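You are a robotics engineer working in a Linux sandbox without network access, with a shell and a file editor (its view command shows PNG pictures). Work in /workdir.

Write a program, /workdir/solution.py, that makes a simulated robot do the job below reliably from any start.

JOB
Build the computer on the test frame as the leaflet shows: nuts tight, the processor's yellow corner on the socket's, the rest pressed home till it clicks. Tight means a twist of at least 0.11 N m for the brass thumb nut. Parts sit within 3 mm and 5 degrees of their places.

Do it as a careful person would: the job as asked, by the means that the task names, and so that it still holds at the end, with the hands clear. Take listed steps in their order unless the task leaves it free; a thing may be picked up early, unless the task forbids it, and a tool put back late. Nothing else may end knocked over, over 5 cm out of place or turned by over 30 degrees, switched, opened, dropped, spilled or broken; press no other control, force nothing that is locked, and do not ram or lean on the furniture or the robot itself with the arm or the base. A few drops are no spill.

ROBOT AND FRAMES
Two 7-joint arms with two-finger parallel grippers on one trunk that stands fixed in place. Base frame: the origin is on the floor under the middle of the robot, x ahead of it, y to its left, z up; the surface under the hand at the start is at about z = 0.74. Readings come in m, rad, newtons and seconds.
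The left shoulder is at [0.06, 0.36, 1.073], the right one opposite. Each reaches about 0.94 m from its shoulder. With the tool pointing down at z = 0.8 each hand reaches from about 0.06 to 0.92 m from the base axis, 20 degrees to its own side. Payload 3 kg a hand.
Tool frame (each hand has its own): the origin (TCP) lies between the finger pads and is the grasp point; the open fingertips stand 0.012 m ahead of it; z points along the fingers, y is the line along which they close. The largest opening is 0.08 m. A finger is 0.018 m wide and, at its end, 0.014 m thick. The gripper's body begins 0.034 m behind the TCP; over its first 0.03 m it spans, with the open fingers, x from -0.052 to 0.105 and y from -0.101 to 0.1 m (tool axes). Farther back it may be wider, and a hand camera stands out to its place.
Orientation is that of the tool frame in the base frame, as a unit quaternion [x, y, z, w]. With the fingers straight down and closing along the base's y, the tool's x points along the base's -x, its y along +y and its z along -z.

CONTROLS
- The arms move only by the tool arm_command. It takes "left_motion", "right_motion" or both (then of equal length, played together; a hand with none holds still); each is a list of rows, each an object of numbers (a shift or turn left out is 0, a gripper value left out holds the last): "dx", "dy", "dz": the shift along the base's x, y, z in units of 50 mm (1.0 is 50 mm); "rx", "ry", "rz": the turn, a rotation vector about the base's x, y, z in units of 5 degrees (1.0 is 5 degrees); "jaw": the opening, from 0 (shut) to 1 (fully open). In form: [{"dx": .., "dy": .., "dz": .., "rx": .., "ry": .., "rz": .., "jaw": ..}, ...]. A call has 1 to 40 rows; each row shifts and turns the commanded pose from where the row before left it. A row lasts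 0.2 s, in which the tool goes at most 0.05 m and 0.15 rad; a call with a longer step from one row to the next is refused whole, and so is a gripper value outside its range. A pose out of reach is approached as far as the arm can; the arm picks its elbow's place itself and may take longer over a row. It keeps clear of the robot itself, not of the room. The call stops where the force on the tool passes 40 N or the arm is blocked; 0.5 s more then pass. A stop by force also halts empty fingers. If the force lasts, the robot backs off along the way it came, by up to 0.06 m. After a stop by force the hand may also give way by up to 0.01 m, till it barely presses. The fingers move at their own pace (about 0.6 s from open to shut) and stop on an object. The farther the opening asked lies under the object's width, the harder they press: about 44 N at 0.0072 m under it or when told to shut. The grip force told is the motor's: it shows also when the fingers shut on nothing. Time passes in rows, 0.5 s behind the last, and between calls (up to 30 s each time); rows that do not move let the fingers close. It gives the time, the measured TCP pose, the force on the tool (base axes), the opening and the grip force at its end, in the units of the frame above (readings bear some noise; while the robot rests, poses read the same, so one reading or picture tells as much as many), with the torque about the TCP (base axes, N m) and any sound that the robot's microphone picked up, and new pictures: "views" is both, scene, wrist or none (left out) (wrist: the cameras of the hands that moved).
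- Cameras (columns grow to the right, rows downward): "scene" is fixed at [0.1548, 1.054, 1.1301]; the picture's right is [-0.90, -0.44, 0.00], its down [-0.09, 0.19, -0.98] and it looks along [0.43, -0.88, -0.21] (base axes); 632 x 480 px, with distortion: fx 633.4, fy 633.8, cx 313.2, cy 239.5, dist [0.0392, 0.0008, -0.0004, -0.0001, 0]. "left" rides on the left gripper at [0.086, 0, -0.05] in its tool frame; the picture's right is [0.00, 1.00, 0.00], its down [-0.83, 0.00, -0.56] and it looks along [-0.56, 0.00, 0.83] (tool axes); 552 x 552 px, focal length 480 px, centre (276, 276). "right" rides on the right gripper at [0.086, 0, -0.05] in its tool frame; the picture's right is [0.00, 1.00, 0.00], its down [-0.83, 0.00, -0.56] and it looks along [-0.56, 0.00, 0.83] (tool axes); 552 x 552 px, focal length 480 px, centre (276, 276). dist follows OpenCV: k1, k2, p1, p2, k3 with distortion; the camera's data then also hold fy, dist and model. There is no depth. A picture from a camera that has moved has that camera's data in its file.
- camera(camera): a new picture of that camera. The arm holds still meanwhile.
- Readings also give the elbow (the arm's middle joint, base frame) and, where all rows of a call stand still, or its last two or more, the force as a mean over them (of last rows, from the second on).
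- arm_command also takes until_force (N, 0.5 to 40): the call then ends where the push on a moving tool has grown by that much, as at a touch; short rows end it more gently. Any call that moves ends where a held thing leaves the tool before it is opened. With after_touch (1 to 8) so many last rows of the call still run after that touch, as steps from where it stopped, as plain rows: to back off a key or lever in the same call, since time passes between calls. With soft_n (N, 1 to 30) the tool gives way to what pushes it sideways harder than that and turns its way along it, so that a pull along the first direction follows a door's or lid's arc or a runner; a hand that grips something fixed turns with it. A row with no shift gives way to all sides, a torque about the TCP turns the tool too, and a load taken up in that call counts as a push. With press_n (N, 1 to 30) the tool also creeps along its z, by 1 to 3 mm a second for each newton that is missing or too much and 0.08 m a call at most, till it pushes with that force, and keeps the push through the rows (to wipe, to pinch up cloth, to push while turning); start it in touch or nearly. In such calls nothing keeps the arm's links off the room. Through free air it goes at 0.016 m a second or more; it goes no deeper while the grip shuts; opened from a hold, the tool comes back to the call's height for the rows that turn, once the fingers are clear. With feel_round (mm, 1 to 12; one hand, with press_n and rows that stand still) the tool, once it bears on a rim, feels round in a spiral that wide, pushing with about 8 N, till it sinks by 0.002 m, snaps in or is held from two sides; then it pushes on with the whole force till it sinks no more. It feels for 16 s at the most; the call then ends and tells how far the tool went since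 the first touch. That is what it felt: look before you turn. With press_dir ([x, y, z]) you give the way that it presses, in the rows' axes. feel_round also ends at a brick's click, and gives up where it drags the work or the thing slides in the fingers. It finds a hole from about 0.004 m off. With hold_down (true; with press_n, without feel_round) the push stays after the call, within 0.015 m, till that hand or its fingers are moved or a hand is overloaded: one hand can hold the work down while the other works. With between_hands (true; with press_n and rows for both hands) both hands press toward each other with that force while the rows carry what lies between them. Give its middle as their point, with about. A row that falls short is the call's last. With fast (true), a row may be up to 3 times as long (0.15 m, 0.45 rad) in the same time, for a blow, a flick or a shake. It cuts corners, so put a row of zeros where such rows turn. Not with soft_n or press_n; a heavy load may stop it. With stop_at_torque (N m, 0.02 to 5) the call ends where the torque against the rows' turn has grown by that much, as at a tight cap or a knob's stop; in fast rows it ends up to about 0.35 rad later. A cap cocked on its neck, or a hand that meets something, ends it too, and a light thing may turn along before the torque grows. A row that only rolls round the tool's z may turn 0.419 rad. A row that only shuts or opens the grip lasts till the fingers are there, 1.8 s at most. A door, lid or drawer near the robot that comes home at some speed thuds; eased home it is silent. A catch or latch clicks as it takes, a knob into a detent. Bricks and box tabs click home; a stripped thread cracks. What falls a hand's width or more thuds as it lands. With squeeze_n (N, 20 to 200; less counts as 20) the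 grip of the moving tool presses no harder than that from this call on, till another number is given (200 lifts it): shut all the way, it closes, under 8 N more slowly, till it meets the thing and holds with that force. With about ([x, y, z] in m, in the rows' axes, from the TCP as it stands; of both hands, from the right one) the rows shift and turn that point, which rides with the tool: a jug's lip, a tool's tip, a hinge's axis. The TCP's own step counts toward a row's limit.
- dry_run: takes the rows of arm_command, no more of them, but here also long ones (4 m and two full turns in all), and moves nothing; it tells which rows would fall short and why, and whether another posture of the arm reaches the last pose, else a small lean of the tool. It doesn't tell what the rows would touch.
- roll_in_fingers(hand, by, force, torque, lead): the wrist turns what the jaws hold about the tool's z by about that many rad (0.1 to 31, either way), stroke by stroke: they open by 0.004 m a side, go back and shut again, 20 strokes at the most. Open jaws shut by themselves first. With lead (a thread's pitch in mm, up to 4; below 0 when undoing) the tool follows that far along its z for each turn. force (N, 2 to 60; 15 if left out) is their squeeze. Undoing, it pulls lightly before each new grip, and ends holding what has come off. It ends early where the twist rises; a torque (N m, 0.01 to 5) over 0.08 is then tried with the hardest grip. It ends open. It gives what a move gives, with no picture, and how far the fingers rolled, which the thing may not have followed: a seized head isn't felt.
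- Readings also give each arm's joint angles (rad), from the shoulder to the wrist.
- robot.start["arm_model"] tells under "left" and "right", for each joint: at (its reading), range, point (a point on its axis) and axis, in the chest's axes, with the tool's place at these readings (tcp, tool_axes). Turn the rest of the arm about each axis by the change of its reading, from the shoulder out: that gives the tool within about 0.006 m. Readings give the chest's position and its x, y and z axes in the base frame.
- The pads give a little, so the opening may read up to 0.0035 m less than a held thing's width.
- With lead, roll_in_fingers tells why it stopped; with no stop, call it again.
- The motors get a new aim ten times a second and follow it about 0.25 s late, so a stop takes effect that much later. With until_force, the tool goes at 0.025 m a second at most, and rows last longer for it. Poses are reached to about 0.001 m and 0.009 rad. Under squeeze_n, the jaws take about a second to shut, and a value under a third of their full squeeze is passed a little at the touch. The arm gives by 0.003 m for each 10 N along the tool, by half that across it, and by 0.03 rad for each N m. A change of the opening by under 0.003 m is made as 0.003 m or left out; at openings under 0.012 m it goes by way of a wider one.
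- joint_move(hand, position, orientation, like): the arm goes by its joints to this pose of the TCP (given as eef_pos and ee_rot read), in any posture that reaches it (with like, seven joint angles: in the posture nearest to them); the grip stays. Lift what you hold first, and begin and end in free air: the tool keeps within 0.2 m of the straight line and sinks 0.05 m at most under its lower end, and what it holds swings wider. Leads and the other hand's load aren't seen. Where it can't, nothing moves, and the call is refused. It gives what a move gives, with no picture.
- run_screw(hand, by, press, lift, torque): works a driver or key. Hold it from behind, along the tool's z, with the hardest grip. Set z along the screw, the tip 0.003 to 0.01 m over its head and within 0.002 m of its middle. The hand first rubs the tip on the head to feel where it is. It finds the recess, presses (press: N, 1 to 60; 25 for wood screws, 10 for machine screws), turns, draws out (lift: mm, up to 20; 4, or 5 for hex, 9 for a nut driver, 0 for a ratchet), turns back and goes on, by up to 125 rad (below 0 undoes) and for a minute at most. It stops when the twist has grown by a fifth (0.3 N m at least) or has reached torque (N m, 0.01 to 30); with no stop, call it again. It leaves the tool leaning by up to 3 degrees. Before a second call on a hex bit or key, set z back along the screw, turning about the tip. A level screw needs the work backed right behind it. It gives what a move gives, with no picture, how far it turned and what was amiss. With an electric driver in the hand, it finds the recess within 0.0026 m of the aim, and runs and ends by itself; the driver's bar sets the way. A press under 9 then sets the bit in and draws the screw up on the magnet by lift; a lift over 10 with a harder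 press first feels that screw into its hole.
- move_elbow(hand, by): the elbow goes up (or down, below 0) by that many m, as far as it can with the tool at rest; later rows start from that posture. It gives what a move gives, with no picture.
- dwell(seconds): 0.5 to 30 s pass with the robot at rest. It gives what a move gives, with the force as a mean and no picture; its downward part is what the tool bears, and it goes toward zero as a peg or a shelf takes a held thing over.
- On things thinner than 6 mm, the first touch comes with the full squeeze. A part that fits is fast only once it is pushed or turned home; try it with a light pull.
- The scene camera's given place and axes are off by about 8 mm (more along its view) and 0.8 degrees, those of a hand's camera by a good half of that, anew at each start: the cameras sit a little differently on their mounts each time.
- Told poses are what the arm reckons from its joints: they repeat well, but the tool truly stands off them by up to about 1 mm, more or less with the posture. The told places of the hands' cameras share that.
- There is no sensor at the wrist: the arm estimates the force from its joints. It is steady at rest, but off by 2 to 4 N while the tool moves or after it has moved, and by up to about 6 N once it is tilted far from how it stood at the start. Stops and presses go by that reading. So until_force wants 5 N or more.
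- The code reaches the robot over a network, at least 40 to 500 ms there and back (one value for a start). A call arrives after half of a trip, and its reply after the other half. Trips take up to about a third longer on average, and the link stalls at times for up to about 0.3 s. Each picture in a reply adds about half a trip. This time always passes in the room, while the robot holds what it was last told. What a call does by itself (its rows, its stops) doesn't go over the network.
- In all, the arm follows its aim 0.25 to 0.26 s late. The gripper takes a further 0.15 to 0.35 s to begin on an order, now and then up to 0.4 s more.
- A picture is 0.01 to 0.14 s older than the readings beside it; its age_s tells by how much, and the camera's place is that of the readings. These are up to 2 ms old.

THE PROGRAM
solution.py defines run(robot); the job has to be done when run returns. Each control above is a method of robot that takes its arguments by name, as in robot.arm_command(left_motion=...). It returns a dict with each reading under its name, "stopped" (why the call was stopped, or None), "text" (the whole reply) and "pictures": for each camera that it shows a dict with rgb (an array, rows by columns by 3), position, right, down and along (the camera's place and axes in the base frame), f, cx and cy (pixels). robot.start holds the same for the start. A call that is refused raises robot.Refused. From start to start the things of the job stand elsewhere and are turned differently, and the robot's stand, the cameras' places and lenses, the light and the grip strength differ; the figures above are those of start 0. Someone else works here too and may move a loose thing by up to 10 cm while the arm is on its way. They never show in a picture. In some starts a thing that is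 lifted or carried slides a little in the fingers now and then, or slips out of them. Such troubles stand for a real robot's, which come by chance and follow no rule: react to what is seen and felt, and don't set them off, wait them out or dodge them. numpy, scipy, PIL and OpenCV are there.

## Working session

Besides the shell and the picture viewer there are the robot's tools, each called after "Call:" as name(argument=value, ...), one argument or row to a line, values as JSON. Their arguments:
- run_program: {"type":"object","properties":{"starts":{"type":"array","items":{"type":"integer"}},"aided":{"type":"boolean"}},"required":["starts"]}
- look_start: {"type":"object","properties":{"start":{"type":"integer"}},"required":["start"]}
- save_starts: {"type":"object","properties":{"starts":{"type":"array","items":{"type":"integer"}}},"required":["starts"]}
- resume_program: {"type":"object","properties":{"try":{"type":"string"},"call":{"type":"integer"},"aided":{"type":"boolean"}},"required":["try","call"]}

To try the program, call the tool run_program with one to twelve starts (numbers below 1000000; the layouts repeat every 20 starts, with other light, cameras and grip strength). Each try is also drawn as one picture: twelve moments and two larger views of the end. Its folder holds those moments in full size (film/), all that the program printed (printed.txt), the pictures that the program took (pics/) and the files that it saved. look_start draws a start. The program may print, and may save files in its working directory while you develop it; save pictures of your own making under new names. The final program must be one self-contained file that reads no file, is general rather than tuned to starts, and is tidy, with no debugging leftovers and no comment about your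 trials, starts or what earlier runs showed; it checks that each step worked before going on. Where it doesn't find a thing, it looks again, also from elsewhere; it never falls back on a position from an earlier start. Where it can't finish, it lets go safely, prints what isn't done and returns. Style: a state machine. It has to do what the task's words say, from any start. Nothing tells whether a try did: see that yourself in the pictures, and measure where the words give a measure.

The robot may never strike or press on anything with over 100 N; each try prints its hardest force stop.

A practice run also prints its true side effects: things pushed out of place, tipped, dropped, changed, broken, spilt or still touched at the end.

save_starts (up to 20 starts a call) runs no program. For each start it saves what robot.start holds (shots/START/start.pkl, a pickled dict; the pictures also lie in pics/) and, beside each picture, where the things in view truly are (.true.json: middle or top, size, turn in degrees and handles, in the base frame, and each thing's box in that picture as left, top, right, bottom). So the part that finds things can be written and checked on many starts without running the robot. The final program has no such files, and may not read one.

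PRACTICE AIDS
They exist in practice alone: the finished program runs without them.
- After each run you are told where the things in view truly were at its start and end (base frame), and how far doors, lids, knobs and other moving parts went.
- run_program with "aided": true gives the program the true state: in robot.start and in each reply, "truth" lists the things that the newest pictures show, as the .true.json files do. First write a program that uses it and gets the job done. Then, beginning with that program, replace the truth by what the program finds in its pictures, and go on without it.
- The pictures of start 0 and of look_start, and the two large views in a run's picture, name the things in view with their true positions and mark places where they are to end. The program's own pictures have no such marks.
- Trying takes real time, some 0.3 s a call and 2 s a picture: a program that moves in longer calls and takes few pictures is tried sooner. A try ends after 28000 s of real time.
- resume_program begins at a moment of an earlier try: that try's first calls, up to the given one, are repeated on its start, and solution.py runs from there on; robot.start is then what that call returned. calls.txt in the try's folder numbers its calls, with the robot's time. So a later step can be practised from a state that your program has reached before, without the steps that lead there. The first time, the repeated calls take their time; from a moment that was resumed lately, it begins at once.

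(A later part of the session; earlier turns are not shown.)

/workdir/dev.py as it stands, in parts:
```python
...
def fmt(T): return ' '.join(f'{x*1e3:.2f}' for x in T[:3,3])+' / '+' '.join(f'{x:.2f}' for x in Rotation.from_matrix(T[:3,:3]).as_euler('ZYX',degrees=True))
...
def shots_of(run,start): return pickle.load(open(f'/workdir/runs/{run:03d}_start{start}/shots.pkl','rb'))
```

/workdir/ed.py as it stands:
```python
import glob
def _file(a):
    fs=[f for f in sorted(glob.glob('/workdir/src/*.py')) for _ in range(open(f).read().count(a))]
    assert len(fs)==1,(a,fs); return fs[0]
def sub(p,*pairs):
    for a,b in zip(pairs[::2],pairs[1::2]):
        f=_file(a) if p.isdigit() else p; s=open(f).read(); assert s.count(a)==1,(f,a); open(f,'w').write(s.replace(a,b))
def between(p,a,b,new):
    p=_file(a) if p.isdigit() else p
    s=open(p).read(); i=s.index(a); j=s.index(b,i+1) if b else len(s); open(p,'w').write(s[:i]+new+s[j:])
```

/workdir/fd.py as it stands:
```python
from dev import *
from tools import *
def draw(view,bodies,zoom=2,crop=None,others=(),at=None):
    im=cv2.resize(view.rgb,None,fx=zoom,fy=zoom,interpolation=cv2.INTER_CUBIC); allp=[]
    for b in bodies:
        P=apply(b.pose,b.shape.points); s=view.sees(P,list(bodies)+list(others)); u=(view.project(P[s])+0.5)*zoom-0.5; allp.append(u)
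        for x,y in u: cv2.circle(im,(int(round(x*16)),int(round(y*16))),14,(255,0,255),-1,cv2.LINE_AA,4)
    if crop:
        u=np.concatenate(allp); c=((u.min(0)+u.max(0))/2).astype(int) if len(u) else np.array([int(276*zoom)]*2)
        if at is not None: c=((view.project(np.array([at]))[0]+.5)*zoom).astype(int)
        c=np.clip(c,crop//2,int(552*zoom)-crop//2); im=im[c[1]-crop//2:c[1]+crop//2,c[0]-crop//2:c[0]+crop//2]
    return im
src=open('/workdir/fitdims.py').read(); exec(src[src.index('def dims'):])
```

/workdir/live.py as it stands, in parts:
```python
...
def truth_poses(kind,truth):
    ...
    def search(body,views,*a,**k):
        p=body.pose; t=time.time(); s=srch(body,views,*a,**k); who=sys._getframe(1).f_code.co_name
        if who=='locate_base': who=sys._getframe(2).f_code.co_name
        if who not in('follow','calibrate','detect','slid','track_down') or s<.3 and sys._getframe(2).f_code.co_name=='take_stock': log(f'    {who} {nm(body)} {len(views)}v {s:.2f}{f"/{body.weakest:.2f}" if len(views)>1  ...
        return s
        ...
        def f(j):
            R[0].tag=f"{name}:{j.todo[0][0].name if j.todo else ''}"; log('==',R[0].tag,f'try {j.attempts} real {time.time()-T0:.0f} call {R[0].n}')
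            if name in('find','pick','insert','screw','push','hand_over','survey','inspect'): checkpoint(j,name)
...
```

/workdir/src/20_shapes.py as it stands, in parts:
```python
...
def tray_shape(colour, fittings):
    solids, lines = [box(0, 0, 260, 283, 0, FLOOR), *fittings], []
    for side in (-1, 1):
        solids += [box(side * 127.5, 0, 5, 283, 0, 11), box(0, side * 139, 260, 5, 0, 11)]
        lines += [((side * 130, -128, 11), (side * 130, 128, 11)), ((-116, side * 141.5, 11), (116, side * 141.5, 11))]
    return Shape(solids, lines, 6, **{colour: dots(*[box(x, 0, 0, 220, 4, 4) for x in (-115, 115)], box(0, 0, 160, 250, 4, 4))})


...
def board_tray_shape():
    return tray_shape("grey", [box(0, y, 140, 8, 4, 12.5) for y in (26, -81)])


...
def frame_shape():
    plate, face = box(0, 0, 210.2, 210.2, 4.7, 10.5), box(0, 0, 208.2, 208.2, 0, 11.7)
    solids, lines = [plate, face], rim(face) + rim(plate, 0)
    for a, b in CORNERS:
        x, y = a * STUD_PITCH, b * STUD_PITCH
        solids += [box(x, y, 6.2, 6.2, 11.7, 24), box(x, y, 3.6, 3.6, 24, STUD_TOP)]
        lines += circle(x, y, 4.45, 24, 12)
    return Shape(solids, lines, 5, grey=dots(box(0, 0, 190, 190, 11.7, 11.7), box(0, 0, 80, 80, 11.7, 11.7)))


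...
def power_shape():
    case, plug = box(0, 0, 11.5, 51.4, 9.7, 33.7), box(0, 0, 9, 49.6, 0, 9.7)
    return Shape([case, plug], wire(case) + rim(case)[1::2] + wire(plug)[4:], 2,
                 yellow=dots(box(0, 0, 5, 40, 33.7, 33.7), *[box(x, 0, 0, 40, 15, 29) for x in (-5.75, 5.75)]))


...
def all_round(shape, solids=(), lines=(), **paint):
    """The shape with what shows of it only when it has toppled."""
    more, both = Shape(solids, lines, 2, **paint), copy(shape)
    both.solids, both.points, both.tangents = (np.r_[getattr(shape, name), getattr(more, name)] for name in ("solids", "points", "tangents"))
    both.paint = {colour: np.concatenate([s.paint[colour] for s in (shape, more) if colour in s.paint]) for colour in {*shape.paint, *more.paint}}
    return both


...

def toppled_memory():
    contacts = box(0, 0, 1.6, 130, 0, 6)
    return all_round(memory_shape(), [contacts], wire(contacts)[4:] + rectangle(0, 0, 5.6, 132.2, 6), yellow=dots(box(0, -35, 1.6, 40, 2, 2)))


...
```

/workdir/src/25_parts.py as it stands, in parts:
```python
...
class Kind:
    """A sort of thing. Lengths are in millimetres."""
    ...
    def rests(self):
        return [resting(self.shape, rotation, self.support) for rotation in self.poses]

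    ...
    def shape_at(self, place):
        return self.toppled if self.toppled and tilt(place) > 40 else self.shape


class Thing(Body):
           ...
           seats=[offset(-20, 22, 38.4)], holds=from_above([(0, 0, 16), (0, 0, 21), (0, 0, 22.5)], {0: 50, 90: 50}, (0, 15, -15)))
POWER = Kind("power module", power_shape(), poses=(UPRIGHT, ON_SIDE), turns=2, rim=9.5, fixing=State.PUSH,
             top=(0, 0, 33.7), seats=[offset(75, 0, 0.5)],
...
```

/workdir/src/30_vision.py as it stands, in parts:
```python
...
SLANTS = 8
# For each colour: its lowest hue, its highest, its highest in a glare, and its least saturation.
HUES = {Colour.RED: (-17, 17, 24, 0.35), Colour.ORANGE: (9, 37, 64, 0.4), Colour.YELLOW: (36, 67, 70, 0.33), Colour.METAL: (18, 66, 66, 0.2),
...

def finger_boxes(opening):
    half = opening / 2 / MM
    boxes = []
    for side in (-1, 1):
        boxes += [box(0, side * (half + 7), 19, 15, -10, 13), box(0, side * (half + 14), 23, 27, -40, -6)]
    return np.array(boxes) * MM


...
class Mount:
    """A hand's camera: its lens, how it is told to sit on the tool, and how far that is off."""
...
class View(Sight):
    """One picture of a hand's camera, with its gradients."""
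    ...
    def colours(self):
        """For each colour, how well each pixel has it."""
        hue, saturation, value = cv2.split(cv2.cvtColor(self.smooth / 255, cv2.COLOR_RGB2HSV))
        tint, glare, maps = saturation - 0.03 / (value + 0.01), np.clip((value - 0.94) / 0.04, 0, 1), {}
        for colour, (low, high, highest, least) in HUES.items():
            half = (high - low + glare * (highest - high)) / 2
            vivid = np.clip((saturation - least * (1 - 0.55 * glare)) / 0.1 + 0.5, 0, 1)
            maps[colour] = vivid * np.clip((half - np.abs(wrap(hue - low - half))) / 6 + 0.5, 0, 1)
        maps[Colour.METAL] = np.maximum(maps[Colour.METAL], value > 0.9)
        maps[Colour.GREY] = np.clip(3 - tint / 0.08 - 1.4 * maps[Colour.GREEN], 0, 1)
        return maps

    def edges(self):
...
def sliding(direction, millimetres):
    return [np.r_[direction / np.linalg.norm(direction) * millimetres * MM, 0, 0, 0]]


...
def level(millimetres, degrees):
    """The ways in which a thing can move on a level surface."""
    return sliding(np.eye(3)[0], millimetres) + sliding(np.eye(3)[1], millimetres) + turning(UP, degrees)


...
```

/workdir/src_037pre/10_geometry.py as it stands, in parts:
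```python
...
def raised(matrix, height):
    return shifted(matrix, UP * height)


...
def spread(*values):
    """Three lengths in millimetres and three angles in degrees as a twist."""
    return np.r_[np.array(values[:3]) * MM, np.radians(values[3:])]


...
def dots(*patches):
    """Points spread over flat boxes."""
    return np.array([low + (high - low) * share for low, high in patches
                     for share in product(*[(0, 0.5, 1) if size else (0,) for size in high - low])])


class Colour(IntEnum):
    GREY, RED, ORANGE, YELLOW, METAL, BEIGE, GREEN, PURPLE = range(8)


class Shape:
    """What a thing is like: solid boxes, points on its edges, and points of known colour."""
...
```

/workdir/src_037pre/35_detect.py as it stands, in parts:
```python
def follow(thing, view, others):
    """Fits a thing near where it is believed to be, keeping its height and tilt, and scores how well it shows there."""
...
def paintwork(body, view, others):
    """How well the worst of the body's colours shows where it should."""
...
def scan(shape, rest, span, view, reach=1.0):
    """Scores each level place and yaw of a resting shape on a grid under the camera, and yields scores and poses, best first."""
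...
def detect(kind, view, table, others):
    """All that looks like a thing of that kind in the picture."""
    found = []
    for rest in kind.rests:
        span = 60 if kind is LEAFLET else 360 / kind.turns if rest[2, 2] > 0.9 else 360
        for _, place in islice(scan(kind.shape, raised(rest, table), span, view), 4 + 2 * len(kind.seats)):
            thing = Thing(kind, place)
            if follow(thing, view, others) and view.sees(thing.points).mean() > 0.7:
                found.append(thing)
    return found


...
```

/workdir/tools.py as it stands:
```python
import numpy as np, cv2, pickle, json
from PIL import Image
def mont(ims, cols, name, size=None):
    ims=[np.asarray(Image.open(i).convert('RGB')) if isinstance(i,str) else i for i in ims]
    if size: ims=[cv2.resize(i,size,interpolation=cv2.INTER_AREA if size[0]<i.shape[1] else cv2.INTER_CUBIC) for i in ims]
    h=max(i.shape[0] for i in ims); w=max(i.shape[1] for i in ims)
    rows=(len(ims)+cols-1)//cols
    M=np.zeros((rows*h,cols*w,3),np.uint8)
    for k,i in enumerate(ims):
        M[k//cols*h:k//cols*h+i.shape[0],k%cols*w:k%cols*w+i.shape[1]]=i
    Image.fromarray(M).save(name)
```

View /workdir/v.png

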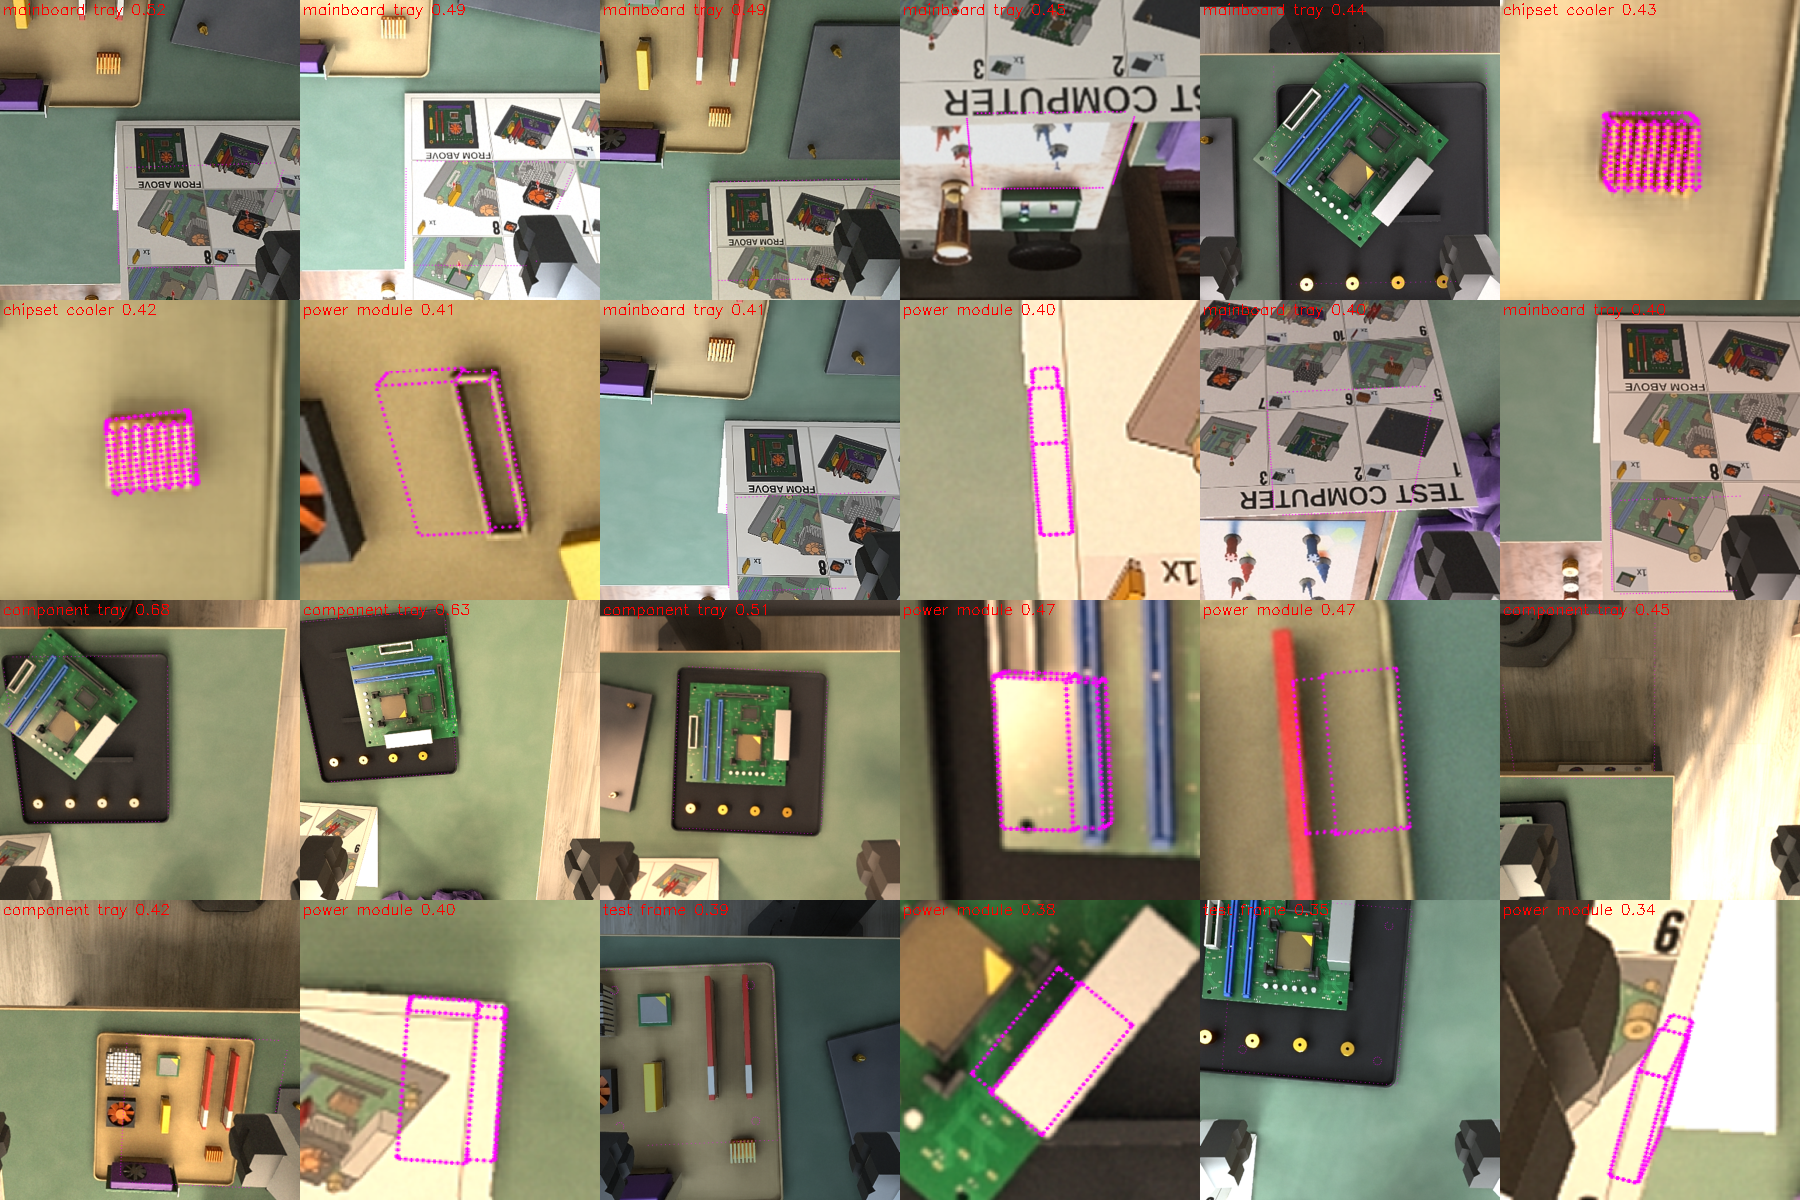

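```bash
cd /workdir; cat > e.py <<'E'
from ed import *
between('30','# For each colour: its lowest hue','\n\n\ndef finger_boxes','''# For each colour: its lowest hue, its highest, its highest in a glare, and its least tint.
HUES = {Colour.RED: (-17, 17, 24, 0.3), Colour.ORANGE: (9, 37, 64, 0.36), Colour.YELLOW: (38, 67, 70, 0.3), Colour.METAL: (18, 66, 66, 0.16),
        Colour.BEIGE: (24, 52, 66, 0.2), Colour.GREEN: (78, 176, 176, 0.09), Colour.PURPLE: (240, 325, 340, 0.15)}''')
sub('30','vivid = np.clip((saturation - least * (1 - 0.55 * glare))','vivid = np.clip((tint - least * (1 - 0.55 * glare))',
'''- 1.4 * maps[Colour.GREEN], 0, 1)
''','''- 1.4 * maps[Colour.GREEN], 0, 1)
        maps[Colour.BLACK] = maps[Colour.GREY] * np.clip((0.55 - value) / 0.15, 0, 1)
''')
sub('10','GREY, RED, ORANGE, YELLOW, METAL, BEIGE, GREEN, PURPLE = range(8)','GREY, RED, ORANGE, YELLOW, METAL, BEIGE, GREEN, PURPLE, BLACK = range(9)')
sub('20','tray_shape("grey",','tray_shape("black",','''def toppled_memory():''','''def toppled_power():
    return all_round(power_shape(), grey=dots(*[box(x, 0, 0, 40, 3, 6) for x in (-4.5, 4.5)], box(0, 0, 3, 40, 0, 0)))


def toppled_memory():''')
sub('25','Kind("power module", power_shape(), poses','Kind("power module", power_shape(), toppled_power(), poses')
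sub('35','scan(kind.shape, raised(rest, table), span, view)','scan(kind.shape_at(rest), raised(rest, table), span, view)')
E
python3 e.py; export OMP_NUM_THREADS=1; time (python3 td2.py real "[PROCESSOR,POWER,*TRAYS,FRAME]" > a.txt & python3 td2.py aug "[PROCESSOR,POWER,*TRAYS,FRAME]" > b.txt; wait); cat a.txt b.txt; python3 -c "
from tools import *
mont(['tmp/fp_real.png','tmp/fp_aug.png'],1,'v.png')"
```

```text
processor: hit 15 [0.41 0.56 0.66] miss 0 [] fp 3 [(0.25, 73, 3), (0.22, 60, 3), (0.2, 61, 3)]
power module: hit 20 [0.29 0.39 0.57] miss 1 [(62, 1)] fp 4 [(0.33, 73, 3), (0.31, 62, 1), (0.29, 101, 0), (0.25, 62, 3)]
mainboard tray: hit 12 [0.49 0.55 0.62] miss 0 [] fp 3 [(0.44, 61, 6), (0.36, 61, 2), (0.21, 61, 3)]
component tray: hit 10 [0.25 0.52 0.66] miss 1 [(73, 2)] fp 5 [(0.56, 73, 2), (0.39, 62, 3), (0.27, 156, 0), (0.26, 118, 0)]
test frame: hit 4 [0.5  0.53 0.6 ] miss 0 [] fp 12 [(0.42, 120, 0), (0.38, 136, 0), (0.38, 122, 0), (0.37, 73, 2)]
processor: hit 11 [0.32 0.4  0.66] miss 1 [(25, 3)] fp 0 []
power module: hit 11 [0.21 0.36 0.42] miss 1 [(21, 3)] fp 6 [(0.41, 25, 0), (0.39, 21, 3), (0.36, 24, 1), (0.28, 24, 0)]
mainboard tray: hit 25 [0.41 0.48 0.62] miss 0 [] fp 2 [(0.31, 27, 3), (0.25, 23, 3)]
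component tray: hit 0  miss 1 [(20, 1)] fp 4 [(0.45, 20, 3), (0.39, 20, 1), (0.22, 31, 3), (0.16, 21, 3)]
test frame: hit 0  miss 0 [] fp 8 [(0.35, 31, 2), (0.34, 23, 2), (0.33, 22, 2), (0.3, 26, 2)]
real	2m37.332s
user	4m40.254s
sys	0m7.202s
```

View /workdir/v.png

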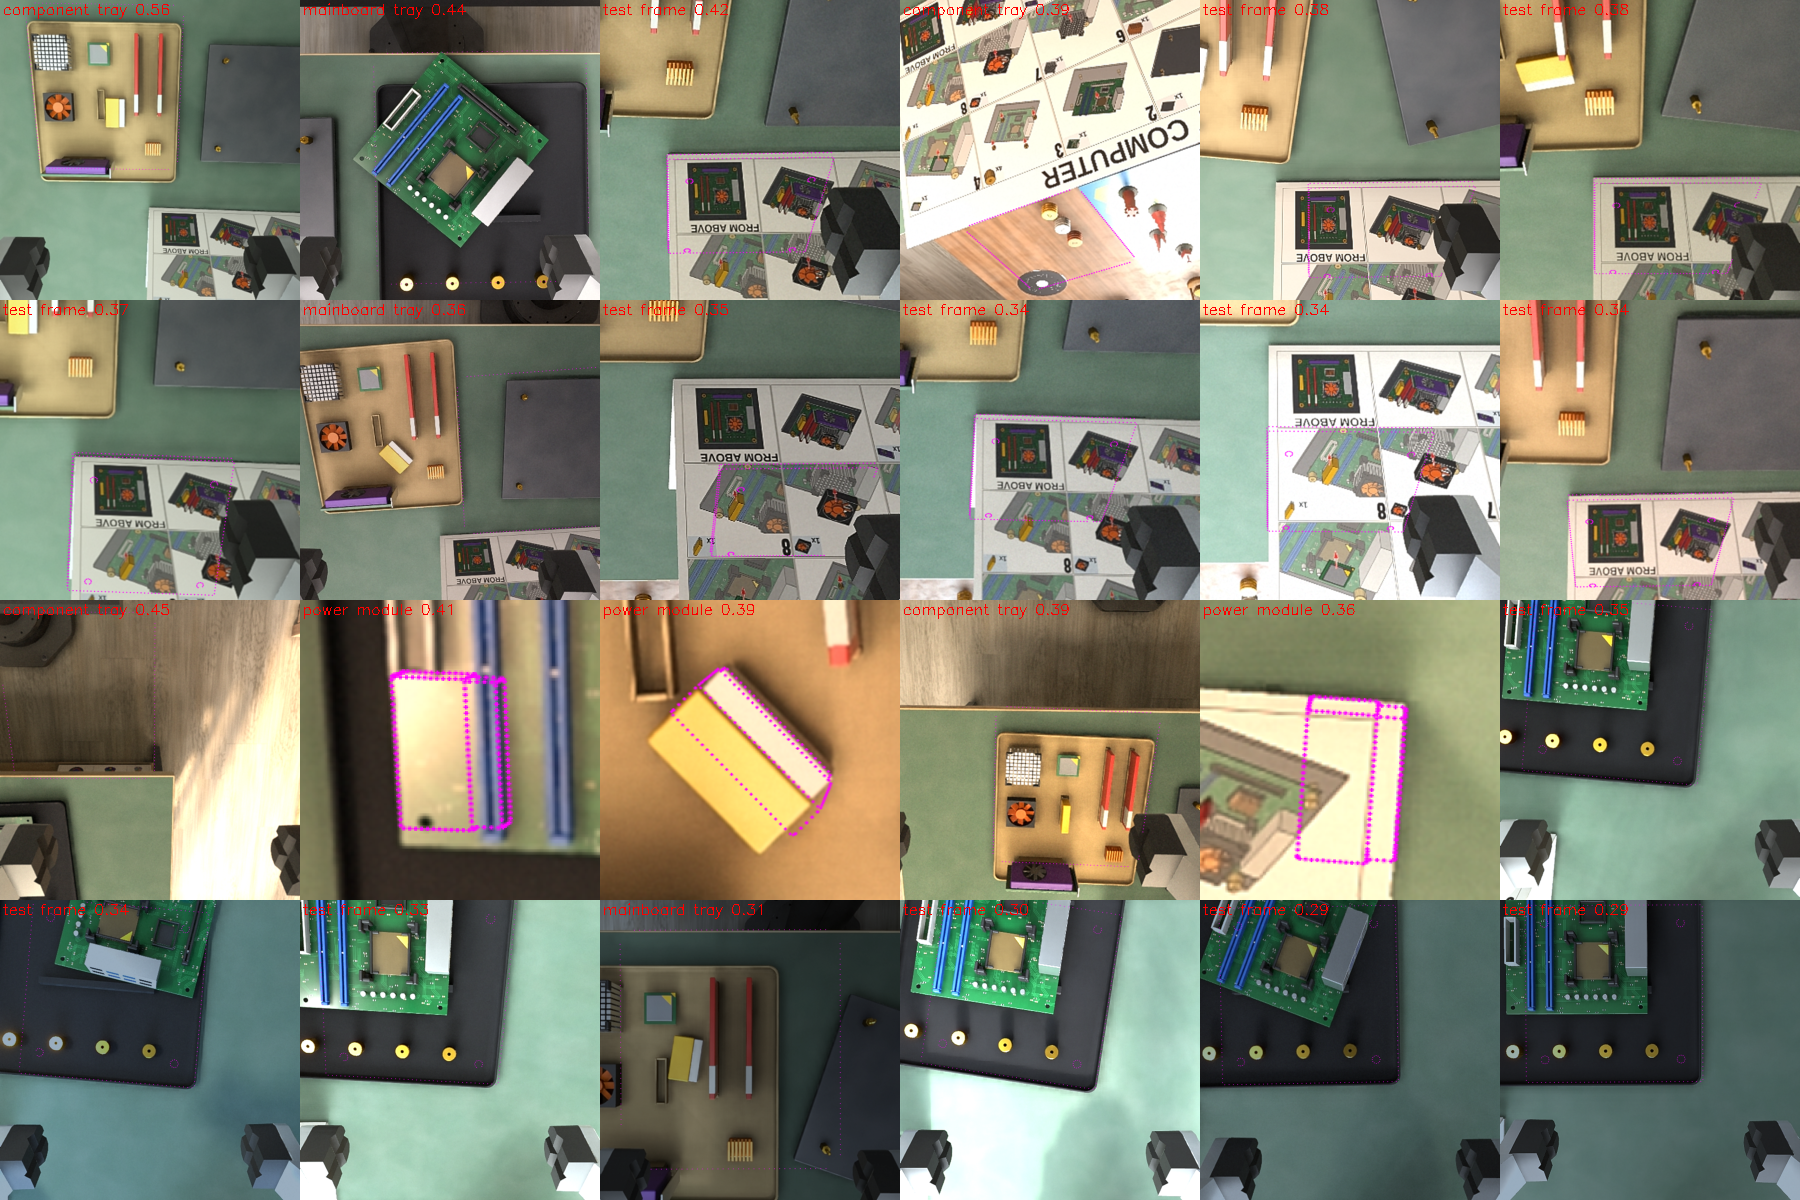

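```bash
cd /workdir; cat > e.py <<'E'
from ed import *
sub('20','''    return Shape(solids, lines, 5, grey=dots(box(0, 0, 190, 190, 11.7, 11.7), box(0, 0, 80, 80, 11.7, 11.7)))''',
'''    return Shape(solids, lines, 5, grey=dots(box(0, 0, 190, 190, 11.7, 11.7), box(0, 0, 80, 80, 11.7, 11.7)),
                 metal=dots(*[box(a * STUD_PITCH, b * STUD_PITCH, 4, 4, 24, 24) for a, b in CORNERS]))''')
E
python3 e.py; cat > t.py <<'E'
from fd import *
import live
S=shots_of(36,73); ims=[]
for i in (2,4):
    s=S[i]; v=View(s,s['tool'],Mount(s,s['tool']),s['width'])
    for sc,p in islice(scan(PARTS_TRAY.shape,raised(PARTS_TRAY.rests[0],.74),90,v),5):
        t=Thing(PARTS_TRAY,p); follow(t,v,[]); print(i,round(sc,2),fmt(p),'->',fmt(t.pose),round(t.score,2))
    T=live.truth_poses(PARTS_TRAY,s['truth'])[0][0]; f=Thing(PARTS_TRAY,T); search(f,[v],level(9,3)+sliding(f.middle-v.eye[:3,3],7),spread(30,30,10,.4,.4,30)); print('true',fmt(T),fmt(f.pose),f.support,paintwork(f,v,[]))
    ims.append(draw(v,[f],zoom=1.7))
mont(ims,2,'v.png')
E
OMP_NUM_THREADS=1 python3 t.py
```

```text
2 0.91 399.60 -455.84 740.00 / -90.00 0.00 0.00 -> 397.00 -456.77 740.00 / -90.49 0.00 0.00 0.55
2 0.7 388.67 -434.00 740.00 / -100.23 0.00 0.00 -> 388.67 -434.00 740.00 / -100.23 0.00 0.00 0.0
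2 0.68 366.83 -455.84 740.00 / -90.00 0.00 0.00 -> 371.95 -456.21 740.00 / -90.47 0.00 0.00 0.56
2 0.62 399.60 -412.16 740.00 / -90.00 0.00 0.00 -> 399.40 -411.46 740.00 / -90.42 0.00 0.00 0.34
2 0.61 405.06 -466.77 740.00 / -79.77 0.00 0.00 -> 405.06 -466.77 740.00 / -79.77 0.00 0.00 0.0
true 394.00 -456.00 740.00 / -91.00 0.00 0.00 398.72 -458.51 737.79 / -90.55 0.61 0.18 0.6470309238935196 0.849945
4 0.87 398.06 -459.98 740.00 / -90.00 0.00 0.00 -> 395.74 -458.68 740.00 / -90.46 0.00 0.00 0.76
4 0.72 359.84 -454.52 740.00 / -90.00 0.00 0.00 -> 356.88 -458.71 740.00 / -90.25 0.00 0.00 0.45
4 0.67 387.14 -438.14 740.00 / -100.23 0.00 0.00 -> 387.14 -438.14 740.00 / -100.23 0.00 0.00 0.0
4 0.62 398.06 -416.30 740.00 / -90.00 0.00 0.00 -> 396.45 -410.28 740.00 / -90.70 0.00 0.00 0.33
4 0.62 348.91 -443.60 740.00 / -79.77 0.00 0.00 -> 348.91 -443.60 740.00 / -79.77 0.00 0.00 0.0
true 394.00 -456.00 740.00 / -91.00 0.00 0.00 395.92 -458.59 734.22 / -90.45 0.02 -0.04 0.7904756258732771 0.96804863
```

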